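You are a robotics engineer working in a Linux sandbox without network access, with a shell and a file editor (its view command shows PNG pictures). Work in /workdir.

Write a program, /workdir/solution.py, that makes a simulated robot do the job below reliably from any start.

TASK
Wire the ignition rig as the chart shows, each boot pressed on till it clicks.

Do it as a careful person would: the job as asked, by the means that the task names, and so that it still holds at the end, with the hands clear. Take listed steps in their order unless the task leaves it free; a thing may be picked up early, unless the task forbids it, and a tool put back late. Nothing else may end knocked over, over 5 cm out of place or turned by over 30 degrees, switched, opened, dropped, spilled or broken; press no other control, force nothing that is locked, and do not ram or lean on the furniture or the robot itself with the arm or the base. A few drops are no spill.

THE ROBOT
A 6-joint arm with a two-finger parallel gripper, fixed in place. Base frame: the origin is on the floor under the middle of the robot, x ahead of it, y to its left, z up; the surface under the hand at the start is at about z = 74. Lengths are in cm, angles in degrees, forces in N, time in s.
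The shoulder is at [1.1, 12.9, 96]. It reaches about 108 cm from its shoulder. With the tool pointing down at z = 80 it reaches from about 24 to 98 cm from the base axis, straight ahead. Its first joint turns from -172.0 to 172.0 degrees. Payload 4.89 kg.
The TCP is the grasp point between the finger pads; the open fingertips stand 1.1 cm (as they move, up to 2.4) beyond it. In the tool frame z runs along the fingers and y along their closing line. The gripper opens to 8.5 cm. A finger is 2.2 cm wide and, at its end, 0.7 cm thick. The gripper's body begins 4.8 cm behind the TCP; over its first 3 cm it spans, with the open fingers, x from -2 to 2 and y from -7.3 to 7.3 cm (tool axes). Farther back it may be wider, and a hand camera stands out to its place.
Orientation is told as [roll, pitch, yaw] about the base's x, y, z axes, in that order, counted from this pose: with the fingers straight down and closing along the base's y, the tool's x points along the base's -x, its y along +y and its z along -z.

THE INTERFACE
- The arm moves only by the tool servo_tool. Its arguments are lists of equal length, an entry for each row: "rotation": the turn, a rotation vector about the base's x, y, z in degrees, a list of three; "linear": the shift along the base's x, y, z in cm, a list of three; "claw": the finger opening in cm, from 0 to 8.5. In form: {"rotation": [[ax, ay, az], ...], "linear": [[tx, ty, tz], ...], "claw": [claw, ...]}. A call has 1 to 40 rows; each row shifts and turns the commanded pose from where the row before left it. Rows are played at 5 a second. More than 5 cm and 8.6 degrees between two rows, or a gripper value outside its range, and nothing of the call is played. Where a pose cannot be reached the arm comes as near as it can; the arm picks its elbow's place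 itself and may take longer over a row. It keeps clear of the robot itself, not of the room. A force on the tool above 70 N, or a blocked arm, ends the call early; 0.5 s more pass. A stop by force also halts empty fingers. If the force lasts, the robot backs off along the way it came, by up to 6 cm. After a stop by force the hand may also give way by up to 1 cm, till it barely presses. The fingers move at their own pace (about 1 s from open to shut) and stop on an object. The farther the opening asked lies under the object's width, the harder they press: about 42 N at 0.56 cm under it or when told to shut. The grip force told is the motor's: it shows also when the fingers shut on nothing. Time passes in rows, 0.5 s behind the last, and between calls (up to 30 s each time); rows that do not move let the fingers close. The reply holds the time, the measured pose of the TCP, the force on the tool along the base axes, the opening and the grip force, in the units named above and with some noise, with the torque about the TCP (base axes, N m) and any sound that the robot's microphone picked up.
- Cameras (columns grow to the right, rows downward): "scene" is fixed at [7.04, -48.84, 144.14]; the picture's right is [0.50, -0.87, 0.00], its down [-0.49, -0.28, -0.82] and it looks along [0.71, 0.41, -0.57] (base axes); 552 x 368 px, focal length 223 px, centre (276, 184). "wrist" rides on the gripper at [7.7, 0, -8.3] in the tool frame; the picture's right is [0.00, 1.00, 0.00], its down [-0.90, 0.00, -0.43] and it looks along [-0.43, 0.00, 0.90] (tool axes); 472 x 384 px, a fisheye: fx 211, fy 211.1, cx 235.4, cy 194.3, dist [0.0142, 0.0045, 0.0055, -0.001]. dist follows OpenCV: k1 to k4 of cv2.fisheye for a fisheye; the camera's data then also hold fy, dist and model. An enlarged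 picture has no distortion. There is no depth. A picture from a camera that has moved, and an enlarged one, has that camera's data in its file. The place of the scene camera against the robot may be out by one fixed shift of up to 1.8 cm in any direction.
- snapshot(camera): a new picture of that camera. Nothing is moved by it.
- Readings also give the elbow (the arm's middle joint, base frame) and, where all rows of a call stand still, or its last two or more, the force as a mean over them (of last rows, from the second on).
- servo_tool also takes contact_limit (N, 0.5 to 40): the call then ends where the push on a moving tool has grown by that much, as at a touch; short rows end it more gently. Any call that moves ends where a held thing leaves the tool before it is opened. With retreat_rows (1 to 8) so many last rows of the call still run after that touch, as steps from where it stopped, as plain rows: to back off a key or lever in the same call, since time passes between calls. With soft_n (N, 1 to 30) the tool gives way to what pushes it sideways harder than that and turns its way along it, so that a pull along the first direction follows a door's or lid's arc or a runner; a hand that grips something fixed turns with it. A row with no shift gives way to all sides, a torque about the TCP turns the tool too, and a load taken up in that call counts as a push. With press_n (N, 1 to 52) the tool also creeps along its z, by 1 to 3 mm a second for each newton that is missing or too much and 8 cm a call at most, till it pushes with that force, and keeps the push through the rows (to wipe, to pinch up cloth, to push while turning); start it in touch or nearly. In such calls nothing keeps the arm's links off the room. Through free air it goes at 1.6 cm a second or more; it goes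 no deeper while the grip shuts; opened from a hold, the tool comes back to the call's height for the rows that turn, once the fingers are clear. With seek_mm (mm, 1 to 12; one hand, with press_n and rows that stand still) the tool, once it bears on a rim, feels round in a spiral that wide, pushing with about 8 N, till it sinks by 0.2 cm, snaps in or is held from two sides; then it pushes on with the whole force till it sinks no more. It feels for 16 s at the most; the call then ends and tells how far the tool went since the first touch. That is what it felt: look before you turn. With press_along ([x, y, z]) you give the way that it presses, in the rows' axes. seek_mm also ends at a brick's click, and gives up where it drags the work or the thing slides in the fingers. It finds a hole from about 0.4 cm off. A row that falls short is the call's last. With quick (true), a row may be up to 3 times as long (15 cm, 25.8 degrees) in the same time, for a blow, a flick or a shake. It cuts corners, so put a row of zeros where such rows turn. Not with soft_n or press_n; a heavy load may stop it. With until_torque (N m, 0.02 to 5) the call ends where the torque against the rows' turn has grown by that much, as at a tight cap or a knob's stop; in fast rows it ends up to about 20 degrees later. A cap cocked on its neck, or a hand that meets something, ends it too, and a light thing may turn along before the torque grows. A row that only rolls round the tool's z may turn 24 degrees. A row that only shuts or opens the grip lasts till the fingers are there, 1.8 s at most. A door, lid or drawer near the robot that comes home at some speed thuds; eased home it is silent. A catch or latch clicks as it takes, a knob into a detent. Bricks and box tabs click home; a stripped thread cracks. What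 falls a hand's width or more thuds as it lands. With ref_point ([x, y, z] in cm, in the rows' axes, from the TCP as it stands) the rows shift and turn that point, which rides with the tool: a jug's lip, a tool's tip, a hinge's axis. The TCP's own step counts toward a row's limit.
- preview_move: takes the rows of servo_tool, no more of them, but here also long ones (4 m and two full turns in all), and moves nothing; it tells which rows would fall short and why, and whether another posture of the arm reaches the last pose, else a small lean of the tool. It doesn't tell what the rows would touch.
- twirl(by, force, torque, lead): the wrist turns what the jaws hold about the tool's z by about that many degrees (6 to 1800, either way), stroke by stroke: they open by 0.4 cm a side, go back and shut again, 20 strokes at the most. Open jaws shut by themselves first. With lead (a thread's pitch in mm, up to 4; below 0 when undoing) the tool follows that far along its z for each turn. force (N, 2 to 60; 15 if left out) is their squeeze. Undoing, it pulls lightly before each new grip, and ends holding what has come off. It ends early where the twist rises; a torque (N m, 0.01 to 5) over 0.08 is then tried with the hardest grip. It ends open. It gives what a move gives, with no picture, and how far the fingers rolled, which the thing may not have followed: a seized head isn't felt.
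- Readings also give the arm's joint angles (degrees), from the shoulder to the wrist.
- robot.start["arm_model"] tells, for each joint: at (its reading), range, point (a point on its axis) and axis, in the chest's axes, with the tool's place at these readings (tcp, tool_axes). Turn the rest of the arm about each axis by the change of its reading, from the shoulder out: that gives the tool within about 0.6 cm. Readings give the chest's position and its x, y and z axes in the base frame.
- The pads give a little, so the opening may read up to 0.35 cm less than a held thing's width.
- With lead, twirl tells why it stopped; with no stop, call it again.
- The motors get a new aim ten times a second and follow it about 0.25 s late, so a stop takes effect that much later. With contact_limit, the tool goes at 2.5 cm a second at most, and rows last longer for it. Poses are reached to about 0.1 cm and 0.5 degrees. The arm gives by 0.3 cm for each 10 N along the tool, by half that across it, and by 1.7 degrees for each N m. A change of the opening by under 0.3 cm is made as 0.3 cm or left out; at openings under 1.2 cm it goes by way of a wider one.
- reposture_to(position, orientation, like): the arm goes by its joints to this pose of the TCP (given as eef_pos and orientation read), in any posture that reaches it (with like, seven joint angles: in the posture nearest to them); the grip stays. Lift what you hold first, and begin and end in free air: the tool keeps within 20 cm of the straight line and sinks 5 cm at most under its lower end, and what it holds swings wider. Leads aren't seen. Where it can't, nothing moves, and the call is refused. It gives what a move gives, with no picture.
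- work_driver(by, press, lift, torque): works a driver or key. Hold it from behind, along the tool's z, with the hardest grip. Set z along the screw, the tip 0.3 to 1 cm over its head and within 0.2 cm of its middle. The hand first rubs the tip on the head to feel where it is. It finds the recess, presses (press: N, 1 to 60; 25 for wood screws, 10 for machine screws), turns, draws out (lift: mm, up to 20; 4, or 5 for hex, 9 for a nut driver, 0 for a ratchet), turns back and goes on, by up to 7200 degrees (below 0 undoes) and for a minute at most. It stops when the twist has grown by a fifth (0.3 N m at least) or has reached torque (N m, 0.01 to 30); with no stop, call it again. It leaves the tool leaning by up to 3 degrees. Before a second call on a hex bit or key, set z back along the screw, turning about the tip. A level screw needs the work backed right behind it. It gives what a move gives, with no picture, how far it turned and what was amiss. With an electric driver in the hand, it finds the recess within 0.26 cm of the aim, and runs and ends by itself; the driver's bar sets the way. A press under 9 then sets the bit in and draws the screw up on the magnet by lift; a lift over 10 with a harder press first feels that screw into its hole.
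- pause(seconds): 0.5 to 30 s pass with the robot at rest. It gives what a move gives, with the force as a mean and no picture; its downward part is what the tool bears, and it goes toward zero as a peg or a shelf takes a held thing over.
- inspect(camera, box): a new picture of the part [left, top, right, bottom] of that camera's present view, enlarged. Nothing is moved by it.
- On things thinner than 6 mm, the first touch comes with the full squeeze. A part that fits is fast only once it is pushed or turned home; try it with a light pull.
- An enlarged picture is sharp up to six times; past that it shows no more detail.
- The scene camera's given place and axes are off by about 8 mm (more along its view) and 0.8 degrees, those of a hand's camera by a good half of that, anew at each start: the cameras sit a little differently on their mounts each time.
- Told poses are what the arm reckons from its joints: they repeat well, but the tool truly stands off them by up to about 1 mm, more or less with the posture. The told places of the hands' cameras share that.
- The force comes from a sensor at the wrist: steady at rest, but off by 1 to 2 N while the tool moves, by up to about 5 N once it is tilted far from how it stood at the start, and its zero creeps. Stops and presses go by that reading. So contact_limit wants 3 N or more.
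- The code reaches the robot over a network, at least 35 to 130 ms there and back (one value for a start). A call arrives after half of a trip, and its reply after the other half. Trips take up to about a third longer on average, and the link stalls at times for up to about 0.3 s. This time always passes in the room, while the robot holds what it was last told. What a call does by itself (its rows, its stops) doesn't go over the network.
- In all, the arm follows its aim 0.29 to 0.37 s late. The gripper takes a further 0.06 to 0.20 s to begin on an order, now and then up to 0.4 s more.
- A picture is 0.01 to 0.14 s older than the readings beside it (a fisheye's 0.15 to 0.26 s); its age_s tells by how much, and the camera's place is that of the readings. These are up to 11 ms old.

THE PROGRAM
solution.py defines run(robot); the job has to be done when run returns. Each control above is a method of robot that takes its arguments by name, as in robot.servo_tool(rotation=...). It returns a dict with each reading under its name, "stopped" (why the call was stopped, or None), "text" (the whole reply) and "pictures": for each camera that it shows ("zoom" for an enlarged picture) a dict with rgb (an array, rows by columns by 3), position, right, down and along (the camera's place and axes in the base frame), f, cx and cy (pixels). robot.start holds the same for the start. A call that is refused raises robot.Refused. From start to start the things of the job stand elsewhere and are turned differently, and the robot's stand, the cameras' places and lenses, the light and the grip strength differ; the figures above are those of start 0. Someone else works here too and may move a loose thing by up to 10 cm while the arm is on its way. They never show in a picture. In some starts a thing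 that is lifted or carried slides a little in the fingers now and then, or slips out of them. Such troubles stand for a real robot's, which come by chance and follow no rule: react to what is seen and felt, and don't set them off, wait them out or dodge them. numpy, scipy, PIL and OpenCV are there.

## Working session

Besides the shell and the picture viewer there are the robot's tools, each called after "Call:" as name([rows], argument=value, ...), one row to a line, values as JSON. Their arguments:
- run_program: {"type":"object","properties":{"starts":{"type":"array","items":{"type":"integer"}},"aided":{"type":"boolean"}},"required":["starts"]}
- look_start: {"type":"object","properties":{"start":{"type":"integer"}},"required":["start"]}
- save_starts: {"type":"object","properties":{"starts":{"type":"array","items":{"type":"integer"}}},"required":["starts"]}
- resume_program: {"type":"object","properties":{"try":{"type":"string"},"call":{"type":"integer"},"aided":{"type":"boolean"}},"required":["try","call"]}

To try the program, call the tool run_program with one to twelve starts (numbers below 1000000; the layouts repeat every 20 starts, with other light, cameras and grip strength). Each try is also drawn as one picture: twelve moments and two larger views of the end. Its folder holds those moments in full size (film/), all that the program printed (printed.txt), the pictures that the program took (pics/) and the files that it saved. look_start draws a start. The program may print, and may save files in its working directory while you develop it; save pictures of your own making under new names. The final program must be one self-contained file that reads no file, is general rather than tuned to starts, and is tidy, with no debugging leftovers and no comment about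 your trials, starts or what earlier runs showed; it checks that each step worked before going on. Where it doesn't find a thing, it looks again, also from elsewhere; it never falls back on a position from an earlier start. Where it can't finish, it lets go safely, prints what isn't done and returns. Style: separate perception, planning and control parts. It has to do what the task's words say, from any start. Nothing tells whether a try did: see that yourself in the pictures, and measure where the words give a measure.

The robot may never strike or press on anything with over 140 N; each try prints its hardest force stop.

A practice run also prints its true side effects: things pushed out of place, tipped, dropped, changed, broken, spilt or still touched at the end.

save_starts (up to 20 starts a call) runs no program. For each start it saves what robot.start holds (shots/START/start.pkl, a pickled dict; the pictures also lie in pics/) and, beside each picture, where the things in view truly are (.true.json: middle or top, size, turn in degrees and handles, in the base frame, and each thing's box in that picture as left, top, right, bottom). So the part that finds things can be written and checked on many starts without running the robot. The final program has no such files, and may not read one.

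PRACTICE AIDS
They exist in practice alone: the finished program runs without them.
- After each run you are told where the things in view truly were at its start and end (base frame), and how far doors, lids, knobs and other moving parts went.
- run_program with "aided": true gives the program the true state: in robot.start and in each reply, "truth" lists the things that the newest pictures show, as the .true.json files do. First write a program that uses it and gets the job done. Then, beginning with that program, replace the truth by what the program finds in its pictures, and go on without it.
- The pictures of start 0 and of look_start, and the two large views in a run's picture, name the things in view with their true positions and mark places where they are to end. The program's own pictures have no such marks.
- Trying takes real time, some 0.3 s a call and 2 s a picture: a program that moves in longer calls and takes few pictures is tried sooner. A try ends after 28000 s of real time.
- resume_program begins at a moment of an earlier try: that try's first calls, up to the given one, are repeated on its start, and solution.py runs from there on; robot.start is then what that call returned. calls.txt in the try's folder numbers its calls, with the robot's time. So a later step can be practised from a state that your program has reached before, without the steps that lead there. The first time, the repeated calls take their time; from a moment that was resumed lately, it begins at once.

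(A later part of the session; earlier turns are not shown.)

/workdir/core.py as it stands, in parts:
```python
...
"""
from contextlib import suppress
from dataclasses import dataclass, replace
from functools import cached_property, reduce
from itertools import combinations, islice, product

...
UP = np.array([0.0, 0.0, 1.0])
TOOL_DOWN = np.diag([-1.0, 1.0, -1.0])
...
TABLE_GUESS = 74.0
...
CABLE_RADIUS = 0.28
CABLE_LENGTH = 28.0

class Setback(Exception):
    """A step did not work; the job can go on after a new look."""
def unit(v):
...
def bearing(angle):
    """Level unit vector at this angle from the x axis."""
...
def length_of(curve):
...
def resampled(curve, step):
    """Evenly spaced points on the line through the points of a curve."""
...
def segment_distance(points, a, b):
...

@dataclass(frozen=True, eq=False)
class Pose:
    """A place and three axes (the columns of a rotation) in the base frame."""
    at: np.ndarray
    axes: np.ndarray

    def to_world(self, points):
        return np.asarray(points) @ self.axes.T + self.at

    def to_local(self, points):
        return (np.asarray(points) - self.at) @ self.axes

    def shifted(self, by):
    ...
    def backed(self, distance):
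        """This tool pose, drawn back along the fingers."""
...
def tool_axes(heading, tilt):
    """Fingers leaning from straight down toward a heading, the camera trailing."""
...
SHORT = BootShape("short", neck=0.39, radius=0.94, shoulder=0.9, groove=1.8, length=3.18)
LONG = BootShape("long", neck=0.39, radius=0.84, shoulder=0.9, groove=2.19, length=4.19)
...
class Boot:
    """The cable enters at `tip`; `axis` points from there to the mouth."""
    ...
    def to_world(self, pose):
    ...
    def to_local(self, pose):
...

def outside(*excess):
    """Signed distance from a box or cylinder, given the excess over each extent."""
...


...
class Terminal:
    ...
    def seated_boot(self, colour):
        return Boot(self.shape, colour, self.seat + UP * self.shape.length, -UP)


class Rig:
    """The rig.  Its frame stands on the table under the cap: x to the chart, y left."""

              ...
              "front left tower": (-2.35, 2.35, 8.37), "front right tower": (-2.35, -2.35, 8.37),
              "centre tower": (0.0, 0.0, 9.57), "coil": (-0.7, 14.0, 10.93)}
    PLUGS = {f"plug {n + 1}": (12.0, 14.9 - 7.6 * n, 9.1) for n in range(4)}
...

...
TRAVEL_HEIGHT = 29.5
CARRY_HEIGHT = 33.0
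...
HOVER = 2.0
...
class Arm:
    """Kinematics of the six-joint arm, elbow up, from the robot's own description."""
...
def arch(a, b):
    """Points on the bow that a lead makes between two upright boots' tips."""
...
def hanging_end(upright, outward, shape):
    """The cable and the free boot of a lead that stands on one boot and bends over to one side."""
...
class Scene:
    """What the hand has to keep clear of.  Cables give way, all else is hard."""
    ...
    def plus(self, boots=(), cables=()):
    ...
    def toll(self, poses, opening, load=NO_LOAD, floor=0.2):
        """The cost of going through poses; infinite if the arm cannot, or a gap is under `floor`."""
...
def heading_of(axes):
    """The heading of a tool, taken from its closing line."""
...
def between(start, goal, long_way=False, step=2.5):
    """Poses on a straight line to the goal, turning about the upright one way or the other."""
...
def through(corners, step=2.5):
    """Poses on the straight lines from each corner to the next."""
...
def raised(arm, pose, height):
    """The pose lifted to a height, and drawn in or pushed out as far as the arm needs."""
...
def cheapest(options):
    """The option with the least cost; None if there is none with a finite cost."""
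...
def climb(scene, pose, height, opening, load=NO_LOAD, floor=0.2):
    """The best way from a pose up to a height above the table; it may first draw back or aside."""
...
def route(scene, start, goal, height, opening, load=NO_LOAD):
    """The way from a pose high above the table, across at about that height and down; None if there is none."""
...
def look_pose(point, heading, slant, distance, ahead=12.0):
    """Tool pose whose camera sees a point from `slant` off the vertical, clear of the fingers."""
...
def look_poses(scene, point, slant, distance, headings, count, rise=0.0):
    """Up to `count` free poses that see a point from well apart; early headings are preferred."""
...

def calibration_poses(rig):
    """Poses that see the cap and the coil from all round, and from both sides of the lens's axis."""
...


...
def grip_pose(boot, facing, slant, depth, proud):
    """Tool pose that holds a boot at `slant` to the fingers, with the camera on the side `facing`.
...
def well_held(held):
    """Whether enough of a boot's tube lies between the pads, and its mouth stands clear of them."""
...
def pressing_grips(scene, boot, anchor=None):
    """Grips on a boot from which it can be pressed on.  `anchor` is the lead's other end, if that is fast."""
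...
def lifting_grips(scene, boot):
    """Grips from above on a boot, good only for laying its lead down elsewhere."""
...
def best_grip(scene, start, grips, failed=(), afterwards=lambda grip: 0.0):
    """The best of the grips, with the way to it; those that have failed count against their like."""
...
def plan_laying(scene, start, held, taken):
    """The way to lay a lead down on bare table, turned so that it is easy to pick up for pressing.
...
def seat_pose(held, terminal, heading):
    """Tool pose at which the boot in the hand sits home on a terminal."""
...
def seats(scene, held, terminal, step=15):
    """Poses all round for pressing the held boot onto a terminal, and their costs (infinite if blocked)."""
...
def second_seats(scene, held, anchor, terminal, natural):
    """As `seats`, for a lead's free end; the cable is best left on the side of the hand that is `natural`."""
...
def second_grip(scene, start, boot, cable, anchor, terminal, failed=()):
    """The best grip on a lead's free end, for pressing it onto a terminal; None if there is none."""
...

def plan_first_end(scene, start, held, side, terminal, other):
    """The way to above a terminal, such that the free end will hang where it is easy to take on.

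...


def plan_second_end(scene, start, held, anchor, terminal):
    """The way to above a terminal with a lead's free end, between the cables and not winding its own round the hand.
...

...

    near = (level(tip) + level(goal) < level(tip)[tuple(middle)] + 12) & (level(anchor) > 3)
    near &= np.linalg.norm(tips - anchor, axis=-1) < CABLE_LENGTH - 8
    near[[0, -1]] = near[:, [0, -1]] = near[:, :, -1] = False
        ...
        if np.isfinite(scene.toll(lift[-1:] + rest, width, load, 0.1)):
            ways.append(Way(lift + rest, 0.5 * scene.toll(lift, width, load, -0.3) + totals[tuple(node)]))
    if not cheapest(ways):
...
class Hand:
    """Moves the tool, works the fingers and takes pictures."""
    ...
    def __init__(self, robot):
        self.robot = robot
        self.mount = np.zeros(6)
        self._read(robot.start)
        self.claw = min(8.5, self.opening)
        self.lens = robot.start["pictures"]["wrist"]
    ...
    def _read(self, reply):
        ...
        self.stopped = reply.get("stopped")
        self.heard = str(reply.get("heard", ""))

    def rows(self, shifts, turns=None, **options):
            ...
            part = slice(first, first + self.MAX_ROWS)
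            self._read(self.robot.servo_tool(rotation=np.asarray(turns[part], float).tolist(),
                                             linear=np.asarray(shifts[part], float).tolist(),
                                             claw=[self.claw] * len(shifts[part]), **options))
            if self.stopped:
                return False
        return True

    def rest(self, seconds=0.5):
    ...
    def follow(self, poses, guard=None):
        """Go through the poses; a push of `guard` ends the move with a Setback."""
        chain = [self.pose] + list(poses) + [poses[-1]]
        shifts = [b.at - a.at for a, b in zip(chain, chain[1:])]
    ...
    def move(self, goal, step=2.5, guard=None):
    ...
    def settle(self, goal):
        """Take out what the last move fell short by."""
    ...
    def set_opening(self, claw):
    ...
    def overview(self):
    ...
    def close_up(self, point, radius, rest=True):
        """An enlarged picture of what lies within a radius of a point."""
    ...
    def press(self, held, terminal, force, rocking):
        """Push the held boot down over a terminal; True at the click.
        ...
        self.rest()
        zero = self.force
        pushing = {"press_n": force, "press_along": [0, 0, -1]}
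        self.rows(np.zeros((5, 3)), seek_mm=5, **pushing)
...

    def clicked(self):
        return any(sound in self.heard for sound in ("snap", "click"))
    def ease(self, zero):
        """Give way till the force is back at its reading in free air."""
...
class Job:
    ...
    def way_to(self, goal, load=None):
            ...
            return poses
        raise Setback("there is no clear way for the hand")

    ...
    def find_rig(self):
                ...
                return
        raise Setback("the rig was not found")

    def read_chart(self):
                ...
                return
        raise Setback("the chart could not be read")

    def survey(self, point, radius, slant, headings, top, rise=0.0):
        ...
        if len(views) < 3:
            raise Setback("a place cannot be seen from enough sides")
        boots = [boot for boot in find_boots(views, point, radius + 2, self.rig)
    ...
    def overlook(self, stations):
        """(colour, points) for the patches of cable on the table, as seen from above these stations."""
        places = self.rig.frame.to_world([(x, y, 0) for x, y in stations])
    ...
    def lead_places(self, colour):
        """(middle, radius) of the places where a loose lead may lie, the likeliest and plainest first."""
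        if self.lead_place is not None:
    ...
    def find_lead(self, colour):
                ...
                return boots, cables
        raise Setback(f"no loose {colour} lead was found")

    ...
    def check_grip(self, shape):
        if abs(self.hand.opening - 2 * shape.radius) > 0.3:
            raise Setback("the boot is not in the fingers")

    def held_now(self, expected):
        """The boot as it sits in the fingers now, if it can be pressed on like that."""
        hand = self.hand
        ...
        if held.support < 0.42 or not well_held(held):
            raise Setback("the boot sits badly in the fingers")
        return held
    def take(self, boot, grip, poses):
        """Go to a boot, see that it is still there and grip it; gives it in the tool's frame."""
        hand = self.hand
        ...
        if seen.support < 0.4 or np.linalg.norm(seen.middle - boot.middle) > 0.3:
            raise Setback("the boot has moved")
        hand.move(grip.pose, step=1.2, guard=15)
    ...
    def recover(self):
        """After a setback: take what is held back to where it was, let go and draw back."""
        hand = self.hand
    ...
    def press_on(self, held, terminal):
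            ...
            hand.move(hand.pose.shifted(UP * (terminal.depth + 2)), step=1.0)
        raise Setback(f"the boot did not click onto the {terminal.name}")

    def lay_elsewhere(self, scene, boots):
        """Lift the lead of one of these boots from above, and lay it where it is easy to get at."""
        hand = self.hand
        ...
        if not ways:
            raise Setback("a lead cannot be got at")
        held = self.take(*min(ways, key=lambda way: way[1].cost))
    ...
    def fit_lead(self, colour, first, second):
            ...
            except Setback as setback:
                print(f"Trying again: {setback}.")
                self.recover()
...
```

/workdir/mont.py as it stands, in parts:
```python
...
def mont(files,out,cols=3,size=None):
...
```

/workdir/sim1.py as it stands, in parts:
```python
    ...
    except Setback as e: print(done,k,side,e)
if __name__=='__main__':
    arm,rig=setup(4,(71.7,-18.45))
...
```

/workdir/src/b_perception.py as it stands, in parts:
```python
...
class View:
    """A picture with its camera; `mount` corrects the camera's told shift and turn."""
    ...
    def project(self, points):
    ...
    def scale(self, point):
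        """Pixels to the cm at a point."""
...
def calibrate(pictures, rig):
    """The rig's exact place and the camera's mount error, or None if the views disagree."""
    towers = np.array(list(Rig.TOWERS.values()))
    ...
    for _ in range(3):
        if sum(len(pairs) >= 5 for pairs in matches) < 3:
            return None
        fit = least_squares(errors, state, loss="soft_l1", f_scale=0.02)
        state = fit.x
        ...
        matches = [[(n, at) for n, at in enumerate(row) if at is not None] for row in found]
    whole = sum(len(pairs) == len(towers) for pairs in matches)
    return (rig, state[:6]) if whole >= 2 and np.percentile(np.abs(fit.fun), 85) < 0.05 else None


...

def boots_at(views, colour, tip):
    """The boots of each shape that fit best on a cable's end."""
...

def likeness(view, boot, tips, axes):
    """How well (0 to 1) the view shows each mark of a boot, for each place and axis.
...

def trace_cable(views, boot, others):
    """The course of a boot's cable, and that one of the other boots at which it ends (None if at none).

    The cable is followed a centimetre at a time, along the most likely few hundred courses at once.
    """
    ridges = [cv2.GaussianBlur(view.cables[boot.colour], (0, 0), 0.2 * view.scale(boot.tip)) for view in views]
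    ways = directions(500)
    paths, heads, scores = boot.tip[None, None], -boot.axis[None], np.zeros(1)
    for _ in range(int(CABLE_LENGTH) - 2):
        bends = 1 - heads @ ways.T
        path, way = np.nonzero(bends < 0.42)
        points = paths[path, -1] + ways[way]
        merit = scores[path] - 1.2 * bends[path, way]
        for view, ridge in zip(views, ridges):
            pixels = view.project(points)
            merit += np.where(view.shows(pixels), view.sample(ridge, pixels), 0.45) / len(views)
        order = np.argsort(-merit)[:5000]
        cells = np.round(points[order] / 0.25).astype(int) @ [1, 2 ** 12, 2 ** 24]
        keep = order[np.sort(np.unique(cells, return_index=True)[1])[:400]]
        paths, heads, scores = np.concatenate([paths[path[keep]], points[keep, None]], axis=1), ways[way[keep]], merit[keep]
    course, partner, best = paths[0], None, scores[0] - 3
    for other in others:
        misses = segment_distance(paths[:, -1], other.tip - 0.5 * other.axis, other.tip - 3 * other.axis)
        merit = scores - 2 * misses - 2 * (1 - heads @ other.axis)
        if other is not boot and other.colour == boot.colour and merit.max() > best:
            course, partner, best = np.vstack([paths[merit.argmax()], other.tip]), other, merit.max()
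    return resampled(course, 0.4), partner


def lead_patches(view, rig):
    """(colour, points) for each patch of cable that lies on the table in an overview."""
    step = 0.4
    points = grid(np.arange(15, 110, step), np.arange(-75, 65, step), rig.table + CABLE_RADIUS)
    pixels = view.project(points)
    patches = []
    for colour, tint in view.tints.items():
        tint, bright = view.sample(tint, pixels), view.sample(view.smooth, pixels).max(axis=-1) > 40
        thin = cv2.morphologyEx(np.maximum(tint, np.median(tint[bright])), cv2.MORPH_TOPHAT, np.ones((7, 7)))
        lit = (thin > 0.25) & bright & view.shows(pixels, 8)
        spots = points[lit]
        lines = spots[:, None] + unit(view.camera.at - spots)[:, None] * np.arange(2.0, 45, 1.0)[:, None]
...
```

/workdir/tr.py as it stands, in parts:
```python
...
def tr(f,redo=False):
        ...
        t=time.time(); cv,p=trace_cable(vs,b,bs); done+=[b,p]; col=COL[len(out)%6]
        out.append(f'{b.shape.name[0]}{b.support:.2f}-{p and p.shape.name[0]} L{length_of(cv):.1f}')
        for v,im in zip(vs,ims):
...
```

View /workdir/v/a.png

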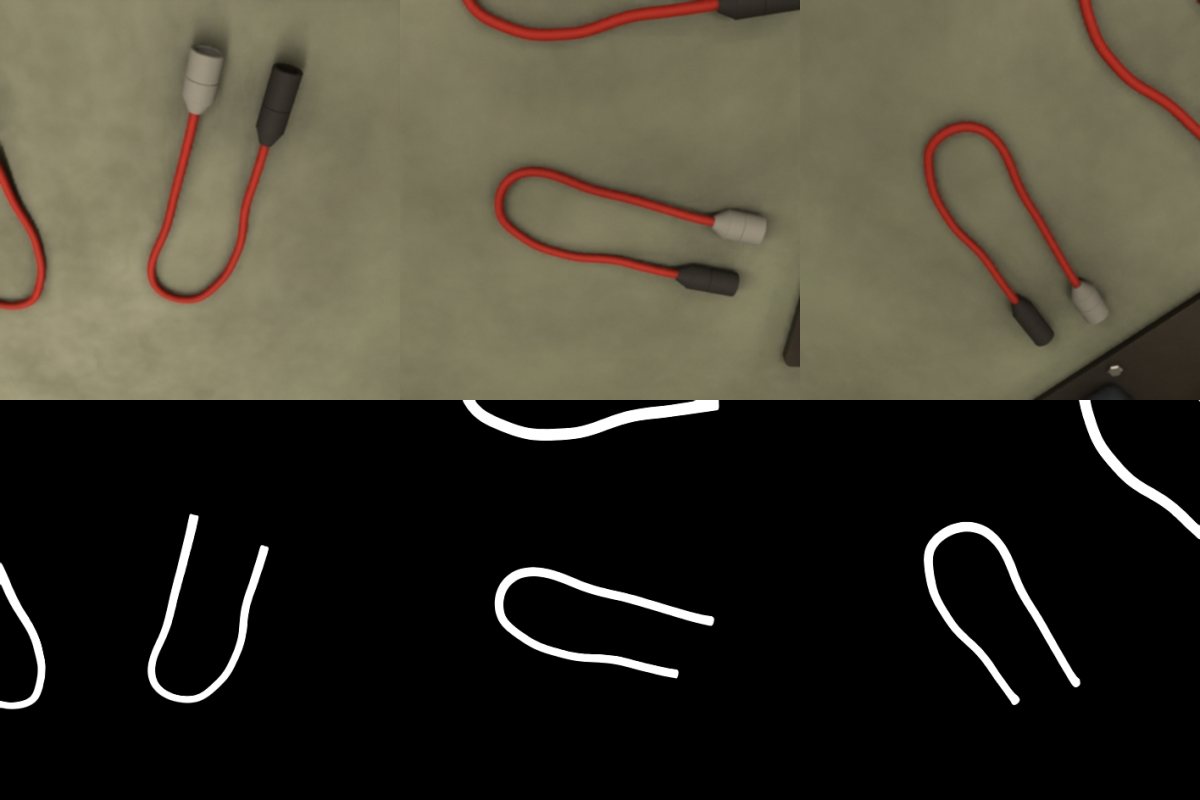

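```bash
cd /workdir && python3 - <<'E'
p='src/a_geometry.py'; s=open(p).read()
s=s.replace("CABLE_LENGTH = 28.0","CABLE_LENGTH = 29.5")
s=s.replace('''def outside(*excess):''','''@dataclass(frozen=True, eq=False)
class Lead:
    """A lead as far as it is known: one or both of its boots, and its cable from the first boot on."""
    boots: tuple
    cable: np.ndarray

    @property
    def colour(self):
        return self.boots[0].colour


def outside(*excess):''')
s=s.replace('''class Rig:
''','''@dataclass(frozen=True, eq=False)
class Wire:
    """Two terminals that the chart joins, and the colour of the lead for that."""
    colour: str
    ends: tuple

    def __str__(self):
        return f"the {self.colour} lead from the {self.ends[0].name} to the {self.ends[1].name}"


class Rig:
''')
s=s.replace("from contextlib import suppress","from collections import Counter\nfrom contextlib import suppress")
s=s.replace("import cached_property, reduce","import cache, cached_property, reduce").replace("combinations, islice, product","combinations, islice, permutations, product")
open(p,'w').write(s)

p='src/b_perception.py'; s=open(p).read()
a=s.index("def boots_at("); b=s.index("def likeness(")
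s=s[:a]+'''def best_fit(views, boot):
    """The boot fitted to the views; a doubtful fit is tried again from beside where it ended."""
    best = fit_boot(views, boot)
    if 0.3 < best.support < 0.75:
        changes = np.vstack([np.r_[UP, 0, 0], np.r_[best.axis, 0, 0], np.eye(5)[3:]])
        best = max([best] + [fit_boot(views, nudged(best, size * change)) for change in changes for size in (0.35, -0.35)],
                   key=lambda fit: fit.support)
    return best


def boots_at(views, colour, tip):
    """The boots of either shape that the views show on a cable's end."""
    axes = directions(1500)
    merit = cable_behind(views, colour, tip, axes)
    if merit.max() < 0.5:
        return []
    axis = unit(axes[merit > merit.max() - 0.04].mean(axis=0))
    fits = [best_fit(views, Boot(shape, colour, tip, axis)) for shape in ((SHORT, LONG) if colour == "red" else (SHORT,))]
    return [fit for fit in fits if fit.support > 0.5 and cable_behind(views, colour, fit.tip, fit.axis[None])[0] > 0.4]


def distinct(fits, known=()):
    """The best of the fits that take up the same room, less those where a known boot is."""
    boots = []
    for boot in sorted(fits, key=lambda fit: -fit.support):
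        if all(other.distance(boot.middle) > 0.2 for other in (*known, *boots)):
            boots.append(boot)
    return boots


def find_boots(views, centre, radius, rig, colours=("red", "blue")):
    """All boots that the views show within a radius of a point, the plainest first."""
    fits = []
    for colour in colours:
        ends = [(view, cable_ends(view, colour, view.scale(centre))) for view in views]
        tips = np.concatenate([crossing(*a, *b, 0.3) for a, b in combinations(ends, 2)])
        tips = tips[(np.linalg.norm(tips - centre, axis=1) < radius) & (tips[:, 2] > rig.table)]
        tips = tips[rig.distance(tips) > -0.7]
        while len(tips):
            near = np.linalg.norm(tips[:, None] - tips[None], axis=-1) < 0.45
            group = near[near.sum(axis=1).argmax()]
            fits += boots_at(views, colour, tips[group].mean(axis=0))
            tips = tips[~group]
    return distinct(fits)


def sits_home(views, seated):
    """Whether the views show a boot just where it is when it is home."""
    seen = fit_boot(views, seated, reaches=(0.2, 0.12, 0.08, 0.06))
    return seen.support > 0.55 and np.linalg.norm(seen.middle - seated.middle) < 0.3


'''+s[b:]
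a=s.index("def trace_cable("); b=s.index("def lead_patches(")
s=s[:a]+'''def trace_cable(views, boot, others):
    """The course of a boot's cable, and that one of the other boots at which it ends (None if at none).

    The cable is followed a centimetre at a time, along the likeliest few hundred courses at once.
    """
    ridges = [cv2.GaussianBlur(view.cables[boot.colour], (0, 0), 0.2 * view.scale(boot.tip)) for view in views]
    others = [other for other in others if other is not boot and other.colour == boot.colour]
    ways = directions(500)
    paths, heads, scores = boot.tip[None, None], -boot.axis[None], np.zeros(1)
    endings = []
    for length in range(1, int(CABLE_LENGTH) + 4):
        bends = 1 - heads @ ways.T
        path, way = np.nonzero(bends < 0.42)
        points = paths[path, -1] + ways[way]
        merit = scores[path] - 1.2 * bends[path, way]
        for view, ridge in zip(views, ridges):
            pixels = view.project(points)
            merit += np.where(view.shows(pixels), view.sample(ridge, pixels) - 0.5, -0.05) / len(views)
        order = np.argsort(-merit)[:5000]
        cells = np.round(points[order] / 0.25).astype(int) @ [1, 2 ** 12, 2 ** 24]
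        keep = order[np.sort(np.unique(cells, return_index=True)[1])[:400]]
        paths, heads, scores = np.concatenate([paths[path[keep]], points[keep, None]], axis=1), ways[way[keep]], merit[keep]
        if length > CABLE_LENGTH - 4:
            endings.append((scores[0] - 3, paths[0], None))
            for other in others:
                misses = segment_distance(paths[:, -1], other.tip - 0.3 * other.axis, other.tip - 1.5 * other.axis)
                merit = scores - 2 * misses - 2 * (1 - heads @ other.axis) + 2 * (other.support - 0.8)
                endings.append((merit.max(), np.vstack([paths[merit.argmax()], other.tip]), other))
    _, course, partner = max(endings, key=lambda ending: ending[0])
    return resampled(course, 0.4), partner


def follow_lead(views, boot, others):
    """The lead of a boot; its other boot is one of `others`, or else is looked for where the cable stops."""
    cable, partner = trace_cable(views, boot, others)
    if partner is None:
        onward = unit(cable[-1] - cable[-4])
        fits = [fit for shift in (-0.6, 0, 0.6) for fit in boots_at(views, boot.colour, cable[-1] + shift * onward)]
        cable, partner = trace_cable(views, boot, distinct(fits, [boot]))
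    return Lead((boot, partner) if partner else (boot,), cable)


def find_leads(views, centre, radius, rig, known):
    """The leads of all boots round a point, but for the known boots."""
    boots, leads = distinct(find_boots(views, centre, radius, rig), known), []
    while boots:
        lead = follow_lead(views, boots[0], boots)
        leads.append(lead)
        on_cable = [len(lead.boots) == 2 and boot.support < 0.65 and boot.distance(lead.cable).min() < 0.2 for boot in boots]
        boots = distinct([boot for boot, false in zip(boots, on_cable) if not false], lead.boots)
    return leads


'''+s[b:]
open(p,'w').write(s)

p='src/c_planning.py'; s=open(p).read()
s=s.replace('''def plan_first_end(''','''def wiring_order(scene, wires):
    """The wires in the order that leaves the most room for the hand at each terminal."""
    def usual_hold(terminal, colour):
        boot = Boot(terminal.shape, colour, np.zeros(3), bearing(0))
        return boot.to_local(grip_pose(boot, UP, 35, 0.8, 0.5))

    @cache
    def tightness(wire, earlier):
        room = scene
        for other in earlier:
            boots = [end.seated_boot(other.colour) for end in other.ends]
            room = room.plus(boots, [arch(*(boot.tip for boot in boots))])
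        first, second = wire.ends
        rated = (seats(room, usual_hold(first, wire.colour), first),
                 second_seats(room, usual_hold(second, wire.colour), first.seated_boot(wire.colour).tip, second, 0))
        return sum(1 / (0.01 + np.sum(1 / (1 + costs))) for _, costs in rated)

    return min(permutations(wires), key=lambda order: sum(tightness(wire, frozenset(order[:n])) for n, wire in enumerate(order)))


def plan_first_end(''')
s=s.replace("0.5 * scene.toll(lift, width, load, -0.3)","0.5 * scene.toll(lift, width, floor=-0.3)")
s=s.replace("CABLE_LENGTH - 8","CABLE_LENGTH - 9")
s=s.replace('''def calibration_poses(rig):''','''def inspection_poses(scene):
    """The middle of the room that fitted leads take up, and poses that see it from four sides."""
    middle = scene.rig.frame.to_world([4.5, 3.5, 13])
    return middle, look_poses(scene, middle, 45, 33, (0, 45, -45, 95, -95, 70, -70, 125, -125), 4)


def calibration_poses(rig):''')
open(p,'w').write(s)

p='src/d_control.py'; s=open(p).read()
s=s.replace('''        self.mount = np.zeros(6)
''','''        self.mount = np.zeros(6)
        self.heard = ""
''')
s=s.replace('''        self.heard = str(reply.get("heard", ""))
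''','''        self.heard += str(reply.get("heard", ""))
''')
s=s.replace('''            self._read(self.robot.servo_tool(rotation=np.asarray(turns[part], float).tolist(),
                                             linear=np.asarray(shifts[part], float).tolist(),
                                             claw=[self.claw] * len(shifts[part]), **options))
''','''            try:
                self._read(self.robot.servo_tool(rotation=np.asarray(turns[part], float).tolist(),
                                                 linear=np.asarray(shifts[part], float).tolist(),
                                                 claw=[self.claw] * len(shifts[part]), **options))
            except self.robot.Refused as refusal:
                raise Setback(f"a move was refused ({refusal})") from refusal
''')
s=s.replace("chain = [self.pose] + list(poses) + [poses[-1]]","chain = [self.pose] + through([self.pose, *poses], 4.5) + [poses[-1]]")
a=s.index("        zero = self.force\n"); b=s.index("    def clicked(self)")
s=s[:a]+'''        zero, self.heard = self.force, ""
        pushing = {"press_n": force, "press_along": [0, 0, -1]}
        self.rows(np.zeros((5, 3)), seek_mm=5, **pushing)
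        if terminal.top[2] - self.pose.to_world(held.mouth)[2] > 0.4:
            for sweep in (rocking, -2 * rocking, rocking):
                if not self.clicked():
                    turns = [self.pose.axes[:, 1] * sweep / 6] * 6 + [np.zeros(3)] * 2
                    self.rows(np.zeros((8, 3)), turns, ref_point=(terminal.top - self.pose.at).tolist(), **pushing)
        self.ease(zero)
        return self.clicked()

'''+s[b:]
open(p,'w').write(s)
E
cat > src/e_job.py <<'E'


# =============================================================================
# The job
# =============================================================================

class Job:
    """The steps of the job, and what is known of the scene."""

    TRIES_PER_WIRE = 7
    GUARD = 12

    def __init__(self, robot):
        self.hand, self.arm = Hand(robot), Arm(robot.start)
        self.rig = None
        self.wires = ()
        self.seated = set()      # terminals with a boot clicked on
        self.fitted = {}         # for each wire with a seated end: its lead, a seated boot first
        self.patches = []        # (colour, points) of the leads on the table
        self.lead_place = None   # where the loose lead that is next was last
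        self.trail = []          # the poses since the fingers shut on a boot
        self.failed = []         # grips that were tried since the last click

    # ---- Getting about ------------------------------------------------------

    def scene(self, skip=None):
        """The rig with the leads that are fitted to it, but for that of one wire."""
        leads = [lead for wire, lead in self.fitted.items() if wire is not skip]
        return Scene(self.arm, self.rig, tuple(boot for lead in leads for boot in lead.boots),
                     np.concatenate([np.zeros((0, 3))] + [lead.cable for lead in leads]))

    def go(self, poses):
        """Follow poses, feeling for contact wherever the hand is as low as the fitted leads."""
        def careful(pose):
            return pose.at[2] < self.rig.table + TRAVEL_HEIGHT - 3 and self.rig.distance(pose.at - 20 * UP) < 12

        if self.trail:
            self.trail += poses
        for slow, stretch in groupby(poses, careful):
            self.hand.follow(list(stretch), self.GUARD if slow else None)

    def rise(self, height=TRAVEL_HEIGHT):
        hand = self.hand
        if hand.pose.at[2] < self.rig.table + height - 0.5:
            way = climb(self.scene(), hand.pose, height, hand.opening, floor=-5)
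            self.go(way.poses[1:] if way else between(hand.pose, hand.pose.backed(6)))

    def travel(self, goal):
        self.rise()
        way = route(self.scene(), self.hand.pose, goal, TRAVEL_HEIGHT, self.hand.opening)
        if not way:
            raise Setback("there is no clear way for the hand")
        self.go(way.poses)

    # ---- Looking ------------------------------------------------------------

    def look_from(self, poses, point, radius):
        views = []
        for pose in poses:
            self.travel(pose)
            views.append(self.hand.close_up(point, radius))
        if len(views) < 3:
            raise Setback("a place cannot be seen from enough sides")
        return views

    def find_rig(self):
        hand = self.hand
        height = TABLE_GUESS + 40
        for x, y in ((62, -8), (62, -28), (62, 12), (45, -8), (75, -8)):
            hand.move(hand.pose.shifted(UP * (height - hand.pose.at[2])), step=4)
            hand.move(Pose(np.array([x, y, height]), TOOL_DOWN), step=4)
            self.rig = sight_rig(hand.overview())
            if self.rig is None:
                continue
            middle, poses = calibration_poses(self.rig)
            with suppress(Setback):
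                views = self.look_from(filter(self.arm.reaches, poses), middle, 12.5)
                self.rig, hand.mount = calibrate([view.picture for view in views], self.rig)
                return
        raise Setback("the rig was not found")

    def read_chart(self):
        middle, terminals = self.rig.chart.to_world([0, 16, 0]), self.rig.terminals
        for heading, slant, distance in ((0, 55, 40), (15, 45, 36), (-15, 60, 46)):
            self.travel(look_pose(middle, self.rig.yaw + heading, slant, distance, ahead=25))
            towers = read_chart(self.hand.close_up(middle, 17), self.rig)
            if towers:
                wires = [Wire("red", (terminals[plug], terminals[tower])) for plug, tower in towers.items()]
                wires.append(Wire("blue", (terminals["coil"], terminals["centre tower"])))
                self.wires = wiring_order(self.scene(), wires)
                return
        raise Setback("the chart could not be read")

    def overlook(self, stations):
        """(colour, points) for the patches of cable on the table, as seen from above these stations."""
        places = self.rig.frame.to_world([(x, y, 0) for x, y in stations])
        patches = []
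        for n, place in enumerate(places):
            self.travel(raised(self.arm, Pose(place, tool_axes(self.rig.yaw, 5)), self.rig.table + 38))
            for colour, patch in lead_patches(self.hand.overview(), self.rig):
                distances = np.linalg.norm(places - patch.mean(axis=0), axis=1)
                if distances[n] < distances.min() + 6:
                    patches.append((colour, patch))
        return patches

    def lead_places(self, colour):
        """(middle, radius) of the places where a loose lead may lie, the likeliest and plainest first."""
        if self.lead_place is not None:
            yield self.lead_place, 15
        for stations in (((-3, 35), (-3, -28)), ((16, 42), (16, -35), (-20, 3))):
            self.patches = self.overlook(stations)
            for patch in plainest_first(self.patches, colour):
                middle = (patch.min(axis=0) + patch.max(axis=0)) / 2
                yield middle, np.linalg.norm(patch - middle, axis=1).max() + 5
        for y in (10, -4):
            yield self.rig.frame.to_world([5, y, 5]), 16

    def find_loose_leads(self, colour):
        """The leads round a loose one of this colour, and the scene with them in it."""
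        for middle, radius in self.lead_places(colour):
            scene = self.scene()
            poses = look_poses(scene, middle, 30, 28, (0, 90, -90, 45, -45, 135, -135), 3)
            if len(poses) < 3:
                continue
            views = self.look_from(poses, middle, radius)
            leads = find_leads(views, middle, radius + 2, self.rig, scene.boots)
            if any(lead.colour == colour for lead in leads):
                self.lead_place = middle
                top = self.rig.table + (15 if self.rig.distance(middle) < 4 else 7)
                cables = [cable_cloud(views, tint, self.rig.table - 0.3, top) for tint in ("red", "blue")]
                cables += [lead.cable for lead in leads if len(lead.boots) == 2]
                return leads, scene.plus([boot for lead in leads for boot in lead.boots], cables)
        raise Setback(f"no loose {colour} lead was found")

    def find_free_end(self, wire, terminal):
        """Look at a lead that is fast by one end till its other boot is found; gives the lead."""
        anchor = self.fitted[wire].boots[0]
        for radius, slant, headings in ((12, 55, (0, 50, -50, 90, -90, 25, -25, 125, -125)),
                                        (13, 40, (115, -115, 70, -70, 150, -150, 20, -20)),
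                                        (19, 35, (0, 80, -80, 40, -40, 120, -120))):
            end = self.fitted[wire].cable[-1] - 1.5 * UP
            poses = look_poses(self.scene(skip=wire).plus([anchor]), end, slant, 28, headings, 3, rise=7)
            views = self.look_from(poses, end + 7 * UP, radius)
            boots = distinct(find_boots(views, end, radius + 2, self.rig, [wire.colour]), self.scene(skip=wire).boots)
            lead = follow_lead(views, anchor, [boot for boot in distinct(boots, [anchor]) if boot.shape is terminal.shape])
            if len(lead.boots) == 2 and lead.boots[1].shape is terminal.shape:
                self.fitted[wire] = lead
                return lead
            if self.rig.distance(lead.cable[-1]) < 12 and lead.cable[-1][2] > self.rig.table:
                self.fitted[wire] = replace(lead, boots=(anchor,))
        raise Setback(f"the free end of {wire} was not found")

    def inspect(self):
        """See which boots still sit home, and how the fitted leads run."""
        middle, poses = inspection_poses(self.scene())
        views = self.look_from(poses, middle, 17)
        for wire in list(self.fitted):
            home = {end: end.seated_boot(wire.colour) for end in wire.ends if end in self.seated}
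            boots = [boot for end, boot in home.items() if sits_home(views, boot) or self.sits_on_a_close_look(boot)]
            self.seated -= {end for end, boot in home.items() if boot not in boots}
            if not boots:
                self.lead_place = self.fitted.pop(wire).cable.mean(axis=0)
                continue
            cable, partner = trace_cable(views, boots[0], boots)
            if len(boots) == 2 and not partner:
                cable = arch(boots[0].tip, boots[1].tip)
            self.fitted[wire] = Lead(tuple(boots), cable)

    def sits_on_a_close_look(self, seated):
        scene = self.scene()
        scene = replace(scene, boots=tuple(boot for boot in scene.boots if boot.distance(seated.middle) > 0))
        poses = look_poses(scene, seated.middle, 55, 30, (20, -20, 60, -60, 100, -100, 135, -135), 4, rise=3)
        views = self.look_from(poses, seated.middle, 6)
        return any(sits_home(pair, seated) for pair in combinations(views, 2))

    # ---- Handling -----------------------------------------------------------

    def check_grip(self, shape):
        if abs(self.hand.opening - 2 * shape.radius) > 0.3:
            raise Setback("the boot is not in the fingers")

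    def held_now(self, expected):
        """The boot as it sits in the fingers now, if it can be pressed on like that."""
        hand = self.hand
        view = hand.close_up(hand.pose.to_world(expected.middle), 3.2)
        self.check_grip(expected.shape)
        held = boot_in_hand(view, hand.pose, expected)
        if held.support < 0.42 or not well_held(held):
            raise Setback("the boot sits badly in the fingers")
        return held

    def take(self, grip):
        """Go to a boot, see that it is still there and grip it; gives it in the tool's frame."""
        hand, boot = self.hand, grip.boot
        hand.set_opening(grip.opening)
        self.failed.append(grip.pose)
        self.go(grip.approach)
        seen = fit_boot([hand.close_up(boot.middle, 4)], boot, leash=lambda fit: 0.3 * (fit.middle - boot.middle))
        if seen.support < 0.4 or np.linalg.norm(seen.middle - boot.middle) > 0.3:
            raise Setback("the boot has moved")
        hand.move(grip.pose, step=1.2, guard=self.GUARD)
        hand.settle(grip.pose)
        hand.set_opening(0)
        self.trail = [hand.pose]
        self.check_grip(boot.shape)
        return centred(boot.to_local(hand.pose))

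    def let_go(self):
        hand = self.hand
        hand.set_opening(max(hand.opening, 1.6) + 0.9)
        self.trail = []
        hand.move(hand.pose.backed(5), step=1.2)

    def recover(self):
        """After a setback: take what is held back to where it was, let go and draw back."""
        hand = self.hand
        hand.rest()
        if self.trail and hand.opening > 1.0:
            here = np.argmin([np.linalg.norm(pose.backed(10).at - hand.pose.backed(10).at) for pose in self.trail])
            with suppress(Setback):
                hand.follow([pose.shifted(UP * 0.3) for pose in self.trail[here::-1]], guard=15)
        elif self.trail:
            self.lead_place = hand.pose.at * [1, 1, 0] + UP * self.rig.table
        if self.trail or hand.pose.at[2] < self.rig.table + 15:
            with suppress(Setback):
                self.let_go()

    def press_on(self, held, terminal):
        """From above a terminal: press the boot on till it clicks and let go."""
        hand = self.hand
        heading = heading_of(hand.pose.axes)
        for force, rocking in ((32, 8), (40, -8), (46, 10)):
            held = self.held_now(held)
            above = seat_pose(held, terminal, heading).shifted(UP * (terminal.depth + 0.5))
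            hand.move(above, step=1.0, guard=15)
            hand.settle(above)
            if hand.press(held, terminal, force, rocking):
                self.seated.add(terminal)
                self.failed = []
                return
            hand.move(hand.pose.shifted(UP * (terminal.depth + HOVER)), step=1.0)
        raise Setback(f"the boot did not click onto the {terminal.name}")

    def lay_elsewhere(self, scene, boots):
        """Lift the lead of one of these boots from above, and lay it where it is easy to get at."""
        hand = self.hand
        grip = cheapest(best_grip(scene, hand.pose, lifting_grips(scene, boot), self.failed) for boot in boots)
        if not grip:
            raise Setback("a lead cannot be got at")
        held = self.take(grip)
        self.rise()
        taken = np.concatenate([np.zeros((0, 3))] + [patch for _, patch in self.patches])
        poses = plan_laying(self.scene(), hand.pose, held, taken)
        self.go(poses[:-3])
        hand.move(poses[-1], step=1.0, guard=self.GUARD)
        self.check_grip(held.shape)
        boot = held.to_world(hand.pose)
        self.lead_place = boot.tip - 4 * boot.axis
        self.let_go()

    def pick_up_lead(self, wire):
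        """Take a loose lead for a wire by its first boot; gives that in the tool's frame, and the side of the other."""
        hand = self.hand
        for _ in range(3):
            leads, scene = self.find_loose_leads(wire.colour)
            own = {boot: lead for lead in leads if lead.colour == wire.colour for boot in lead.boots}
            grip = cheapest(best_grip(scene, hand.pose, pressing_grips(scene, boot), self.failed)
                            for boot in own if boot.shape is wire.ends[0].shape)
            if grip:
                return self.held_now(self.take(grip)), grip.pose.to_local(own[grip.boot].cable)[:, 1].mean()
            self.lay_elsewhere(scene, own)
        raise Setback(f"a {wire.colour} lead cannot be got at")

    def fit_first_end(self, wire):
        hand, (terminal, other) = self.hand, wire.ends
        held, side = self.pick_up_lead(wire)
        self.rise(CARRY_HEIGHT)
        self.travel(raised(self.arm, Pose(hand.pose.at, seat_pose(held, terminal, heading_of(hand.pose.axes)).axes), 0))
        self.go(plan_first_end(self.scene(), hand.pose, held, side, terminal, other).poses)
        self.press_on(held, terminal)
        boot = terminal.seated_boot(wire.colour)
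        cable, partner = hanging_end(boot, np.sign(side) * hand.pose.axes[:, 1], other.shape)
        self.fitted[wire], self.lead_place = Lead((boot, partner), cable), None
        self.let_go()

    def fit_second_end(self, wire):
        hand, terminal = self.hand, next(end for end in wire.ends if end not in self.seated)
        lead = self.find_free_end(wire, terminal)
        (anchor, boot), home = lead.boots, terminal.seated_boot(wire.colour)
        scene = self.scene(skip=wire).plus([anchor])
        grip = second_grip(scene, hand.pose, boot, lead.cable, anchor.tip, terminal, self.failed)
        if not grip:
            raise Setback(f"the free end of {wire} cannot be got at")
        held = self.held_now(self.take(grip))
        self.go(plan_second_end(scene, hand.pose, held, anchor.tip, terminal).poses)
        self.press_on(held, terminal)
        self.fitted[wire] = Lead((anchor, home), arch(anchor.tip, home.tip))
        self.let_go()

    # ---- The whole ----------------------------------------------------------

    def unfinished(self):
        return [wire for wire in self.wires if not self.seated.issuperset(wire.ends)]

    def wire_up(self):
        """Fit the leads in turn, and look the rig over after each; a boot that has come off is fitted again."""
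        tries = Counter()
        while wire := next((wire for wire in self.unfinished() if tries[wire] < self.TRIES_PER_WIRE), None):
            tries[wire] += 1
            try:
                if wire not in self.fitted:
                    self.fit_first_end(wire)
                self.fit_second_end(wire)
            except Setback as setback:
                print(f"Trying again: {setback}.")
                self.recover()
            if self.fitted:
                with suppress(Setback):
                    self.inspect()


def run(robot):
    job = Job(robot)
    try:
        job.find_rig()
        job.read_chart()
        job.wire_up()
        job.rise()
    except Setback as setback:
        print(f"Stopped: {setback}.")
    if not job.wires:
        print("Not done: no lead is fitted.")
    for wire in job.unfinished():
        print(f"Not done: {wire}.")
E
python3 - <<'E'
p='/workdir/src/a_geometry.py'; s=open(p).read()
s=s.replace("combinations, islice, permutations","combinations, groupby, islice, permutations")
s=s.replace("return Boot(self.shape, colour, self.seat + UP * self.shape.length, -UP)","return Boot(self.shape, colour, self.seat + UP * self.shape.length, -UP, support=1.0)")
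open(p,'w').write(s)
p='/workdir/src/b_perception.py'; s=open(p).read()
s=s.replace('''"""The rig's exact place and the camera's mount error, or None if the views disagree."""''','''"""The rig's exact place and the camera's mount error."""''')
s=s.replace('''        if sum(len(pairs) >= 5 for pairs in matches) < 3:
            return None
''','''        if sum(len(pairs) >= 5 for pairs in matches) < 3:
            raise Setback("the cap's towers do not show")
''')
s=s.replace('''    whole = sum(len(pairs) == len(towers) for pairs in matches)
    return (rig, state[:6]) if whole >= 2 and np.percentile(np.abs(fit.fun), 85) < 0.05 else None
''','''    if sum(len(pairs) == len(towers) for pairs in matches) < 2 or np.percentile(np.abs(fit.fun), 85) > 0.05:
        raise Setback("the views of the rig disagree")
    return rig, state[:6]
''')
open(p,'w').write(s)
E
cat > dev_log.py <<'E'


# ---- dev logging ----
import pickle, time, traceback
_log = open('log.txt', 'w'); _n = [0]; _H = [None]; _T = [None]
def L(*a):
    with np.printoptions(precision=2, suppress=True, linewidth=200):
        print(f'[{_n[0]}]', *a, file=_log, flush=True)
def B(b):
    with np.printoptions(precision=2, suppress=True): return f'<{b.colour[0]}{b.shape.name[0]} {b.middle} {b.axis} s{b.support:.2f}>'
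def show(x):
    if isinstance(x, Boot): return B(x)
    if isinstance(x, Lead): return '{' + ' '.join(map(B, x.boots)) + f' L{length_of(x.cable):.0f}' + '}'
    if isinstance(x, Terminal): return x.name
    if isinstance(x, Wire): return x.ends[0].name
    if isinstance(x, Way): return f'way {x.cost:.1f} top {max(p.at[2] for p in x.poses) - 74:.0f} to {show(x.poses[-1])}'
    if isinstance(x, Grip): return f'grip {x.cost:.1f} op{x.opening:.1f} sl{slant_of(x.held):.0f} {show(x.pose)} {B(x.held)}'
    if isinstance(x, Pose): return f'P({np.round(x.at,1)} h{heading_of(x.axes):.0f})'
    if isinstance(x, np.ndarray): return f'arr{x.shape}' if x.size > 6 else str(np.round(x, 2))
    if isinstance(x, (list, tuple)): return '[' + ', '.join(map(show, x[:12])) + ']'
    if isinstance(x, (str, int, float, bool, np.bool_)) or x is None: return str(round(x, 2) if isinstance(x, float) else x)
    return type(x).__name__
def _plain(x):
    if isinstance(x, View): return ('view', x.picture, _H[0].mount)
    if isinstance(x, Boot): return ('boot', x.shape.name, x.colour, x.tip, x.axis, x.support)
    if isinstance(x, Lead): return ('lead', _plain(list(x.boots)), x.cable)
    if isinstance(x, Pose): return ('pose', x.at, x.axes)
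    if isinstance(x, Rig): return ('rig', x.frame.at, x.yaw)
    if isinstance(x, (list, tuple)): return [_plain(y) for y in x]
    return x
def dump(name, things):
    pickle.dump(_plain(things), open(f'{name}_{_n[0]:04d}.pkl', 'wb'))
    if _T[0]: pickle.dump(_T[0], open(f'truth_{_n[0]:04d}.pkl', 'wb'))
def wrap(owner, name, save=False, enter=True, leave=True):
    f = getattr(owner, name) if isinstance(owner, type) else owner[name]
    def g(*a, **k):
        if enter: L('>', name, *map(show, a[1:]))
        try: r = f(*a, **k)
        except Setback as e:
            L('!', name, e); raise
        if leave and r is not None: L('<', name, show(r))
        if save: dump(name, [*a, r])
        return r
    if isinstance(owner, type): setattr(owner, name, g)
    else: owner[name] = g
class Spy:
    def __init__(self, robot): self._r = robot; self.start = robot.start; self.Refused = robot.Refused
    def __getattr__(self, name):
        f = getattr(self._r, name)
        def g(**k):
            r = f(**k); _n[0] += 1
            if 'truth' in r and name in ('inspect', 'snapshot'): _T[0] = r['truth']
            if r.get('stopped') or r.get('heard'): L('   reply', name, str(r.get('stopped'))[:110], r.get('heard'), r.get('force'))
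            return r
        return g
for _name in ('fit_first_end', 'fit_second_end', 'recover', 'lay_elsewhere', 'take', 'sits_on_a_close_look'): wrap(Job, _name, leave=_name.startswith('sits'))
wrap(Job, 'find_free_end', enter=False); wrap(Hand, 'press', enter=False)
for _name in ('plan_first_end', 'plan_second_end', 'wiring_order', 'calibrate'): wrap(globals(), _name, enter=False)
for _name in ('find_leads', 'boot_in_hand'): wrap(globals(), _name, True, False)
_V = [None]; _look = Job.look_from
def look_from(self, *a): _V[0] = _look(self, *a); return _V[0]
Job.look_from = look_from
def _after(name):
    f = getattr(Job, name)
    def g(self, *a):
        try: return f(self, *a)
        finally:
            dump(name, [_V[0], None, None, self.rig, list(self.fitted.values())])
            if name == 'inspect': L('inspect seated', len(self.seated), [f'{len(l.boots)}:{length_of(l.cable):.0f}/{l.cable[:,2].max()-74:.0f}' for l in self.fitted.values()])
    setattr(Job, name, g)
_after('inspect'); _after('find_free_end')
_rows = Hand.rows
def rows(self, shifts, turns=None, **o):
    r = _rows(self, shifts, turns, **o)
    if 'press_n' in o: L('     pressed', self.pose.at, 'F', self.force, 'op', self.opening)
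    return r
Hand.rows = rows
_init = Hand.__init__
def init(self, robot): _init(self, robot); _H[0] = self
Hand.__init__ = init
_run = run
def run(robot):
    try: _run(Spy(robot))
    except Exception:
        L(traceback.format_exc()[-900:]); print(traceback.format_exc()[-150:])
    print('calls', _n[0], 'cpu', round(time.process_time()))
E
cat > dv.py <<'E'
import pickle, numpy as np, cv2, sys, glob
from core import *
from mont import mont
np.set_printoptions(precision=2,suppress=True,linewidth=160)
COL=[(0,255,0),(0,255,255),(255,255,0),(255,0,255),(255,255,255),(0,128,255)]
def un(x):
    if isinstance(x,list): return [un(y) for y in x]
    if isinstance(x,tuple) and x and isinstance(x[0],str):
        if x[0]=='view': return View(x[1],x[2])
        if x[0]=='boot': return Boot(SHORT if x[1]=='short' else LONG,*x[2:])
        if x[0]=='lead': return Lead(tuple(un(x[1])),x[2])
        if x[0]=='pose': return Pose(*x[1:])
        if x[0]=='rig': return Rig(*x[1:])
    return x
def load(f): return un(pickle.load(open(f,'rb')))
def draw_boot(im,v,b,col=(0,255,0),r=14):
    rows=outline(b,v.camera.at); P,_=outline_points(b,v.camera.at,rows)
    for p in v.project(P): cv2.circle(im,tuple(np.round(np.clip(p,-999,999)*16).astype(int)),r,col,-1,cv2.LINE_AA,4)
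def bgr(v,g=0.75): return (255*(v.rgb[...,::-1]/255.)**g).astype(np.uint8).copy()
def tag(im,t): cv2.putText(im,t,(3,16),0,0.6,(0,255,255),2); return im
def pics(f,redo=False):
    d=load(f); t=f.split('start')[-1][:-4]; t=t.split('/')[0]+'/'+t[-4:]
    if 'in_hand' in f:
        v,tool,e,r=d
        if redo: r=boot_in_hand(v,tool,e)
        im=bgr(v); draw_boot(im,v,r.to_world(tool),r=22); return [tag(im,f'{t} {r.support:.2f}')]
    vs,ls=d[0],d[-1]; out=[]
    if redo: ls=find_leads(*d[:4],())
    for v in vs:
        im=bgr(v)
        for n,l in enumerate(ls):
            for b in l.boots: draw_boot(im,v,b,COL[n%6])
            for q in v.project(l.cable[::2]): cv2.circle(im,tuple(np.clip(q,-999,999).astype(int)),2,COL[n%6],-1)
        out.append(tag(im,t+' '+' '.join('/'.join(f'{b.support:.2f}'[2:] for b in l.boots) for l in ls if 'leads' in f)))
    return out
if __name__=='__main__':
    redo='-r' in sys.argv; a=[x for x in sys.argv[1:] if x!='-r']
    mont([im for f in a[2:] for im in pics(f,redo)],'v/a.png',int(a[0]),int(a[1]) or None)
E
cat > lg.sh <<'E'
#!/bin/bash
grep -v -e "pressed" -e "! fit_" -e "it sank and bears.* snap" -e "< calibrate" $1/log.txt | sed -e 's/np.float64//g; s/  */ /g; s/\[ /[/g; s/ \]/]/g; s/boot_in_hand/hand/; s/plan_//' | cut -c1-${2:-200}
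E
./build.sh && cat > t28.py <<'E'
from dv import *
import time
for f in sorted(glob.glob('runs/020_start5/find_boots_*.pkl'))[:12]:
    d=load(f); t=time.time(); ls=find_leads(*d[:4],())
    print(f[-8:-4],round(time.time()-t,1),[('/'.join(f'{b.shape.name[0]}{b.support:.2f}' for b in l.boots),round(length_of(l.cable))) for l in ls])
E
python3 t28.py; ./build.sh dev_log.py
```

```text
0040 7.9 [('l0.92/s0.75', 29)]
0061 3.3 [('l0.90/s0.73', 29)]
0091 3.6 [('s0.83/l0.76', 29)]
0126 3.1 [('l0.83/s0.78', 30)]
0154 18.4 [('s0.94', 32), ('s0.77/l0.75', 30)]
0188 2.3 [('s0.78/s0.72', 31)]
0218 14.6 [('s0.96/s0.92', 30), ('s0.88', 26), ('s0.77', 27), ('s0.50', 26)]
0234 14.9 [('s0.95/l0.81', 29), ('s0.94/s0.90', 30), ('l0.57', 26)]
0251 11.0 [('s0.93/s0.90', 31), ('l0.83/s0.83', 29)]
0268 10.4 [('s0.94/s0.93', 30), ('l0.85/s0.81', 29)]
0301 3.4 [('l0.87/s0.74', 29)]
0330 43.9 [('l0.89', 29), ('l0.86/s0.57', 29), ('s0.86/l0.83', 29), ('s0.84', 32), ('l0.53', 32), ('s0.53/s0.89', 29)]
```

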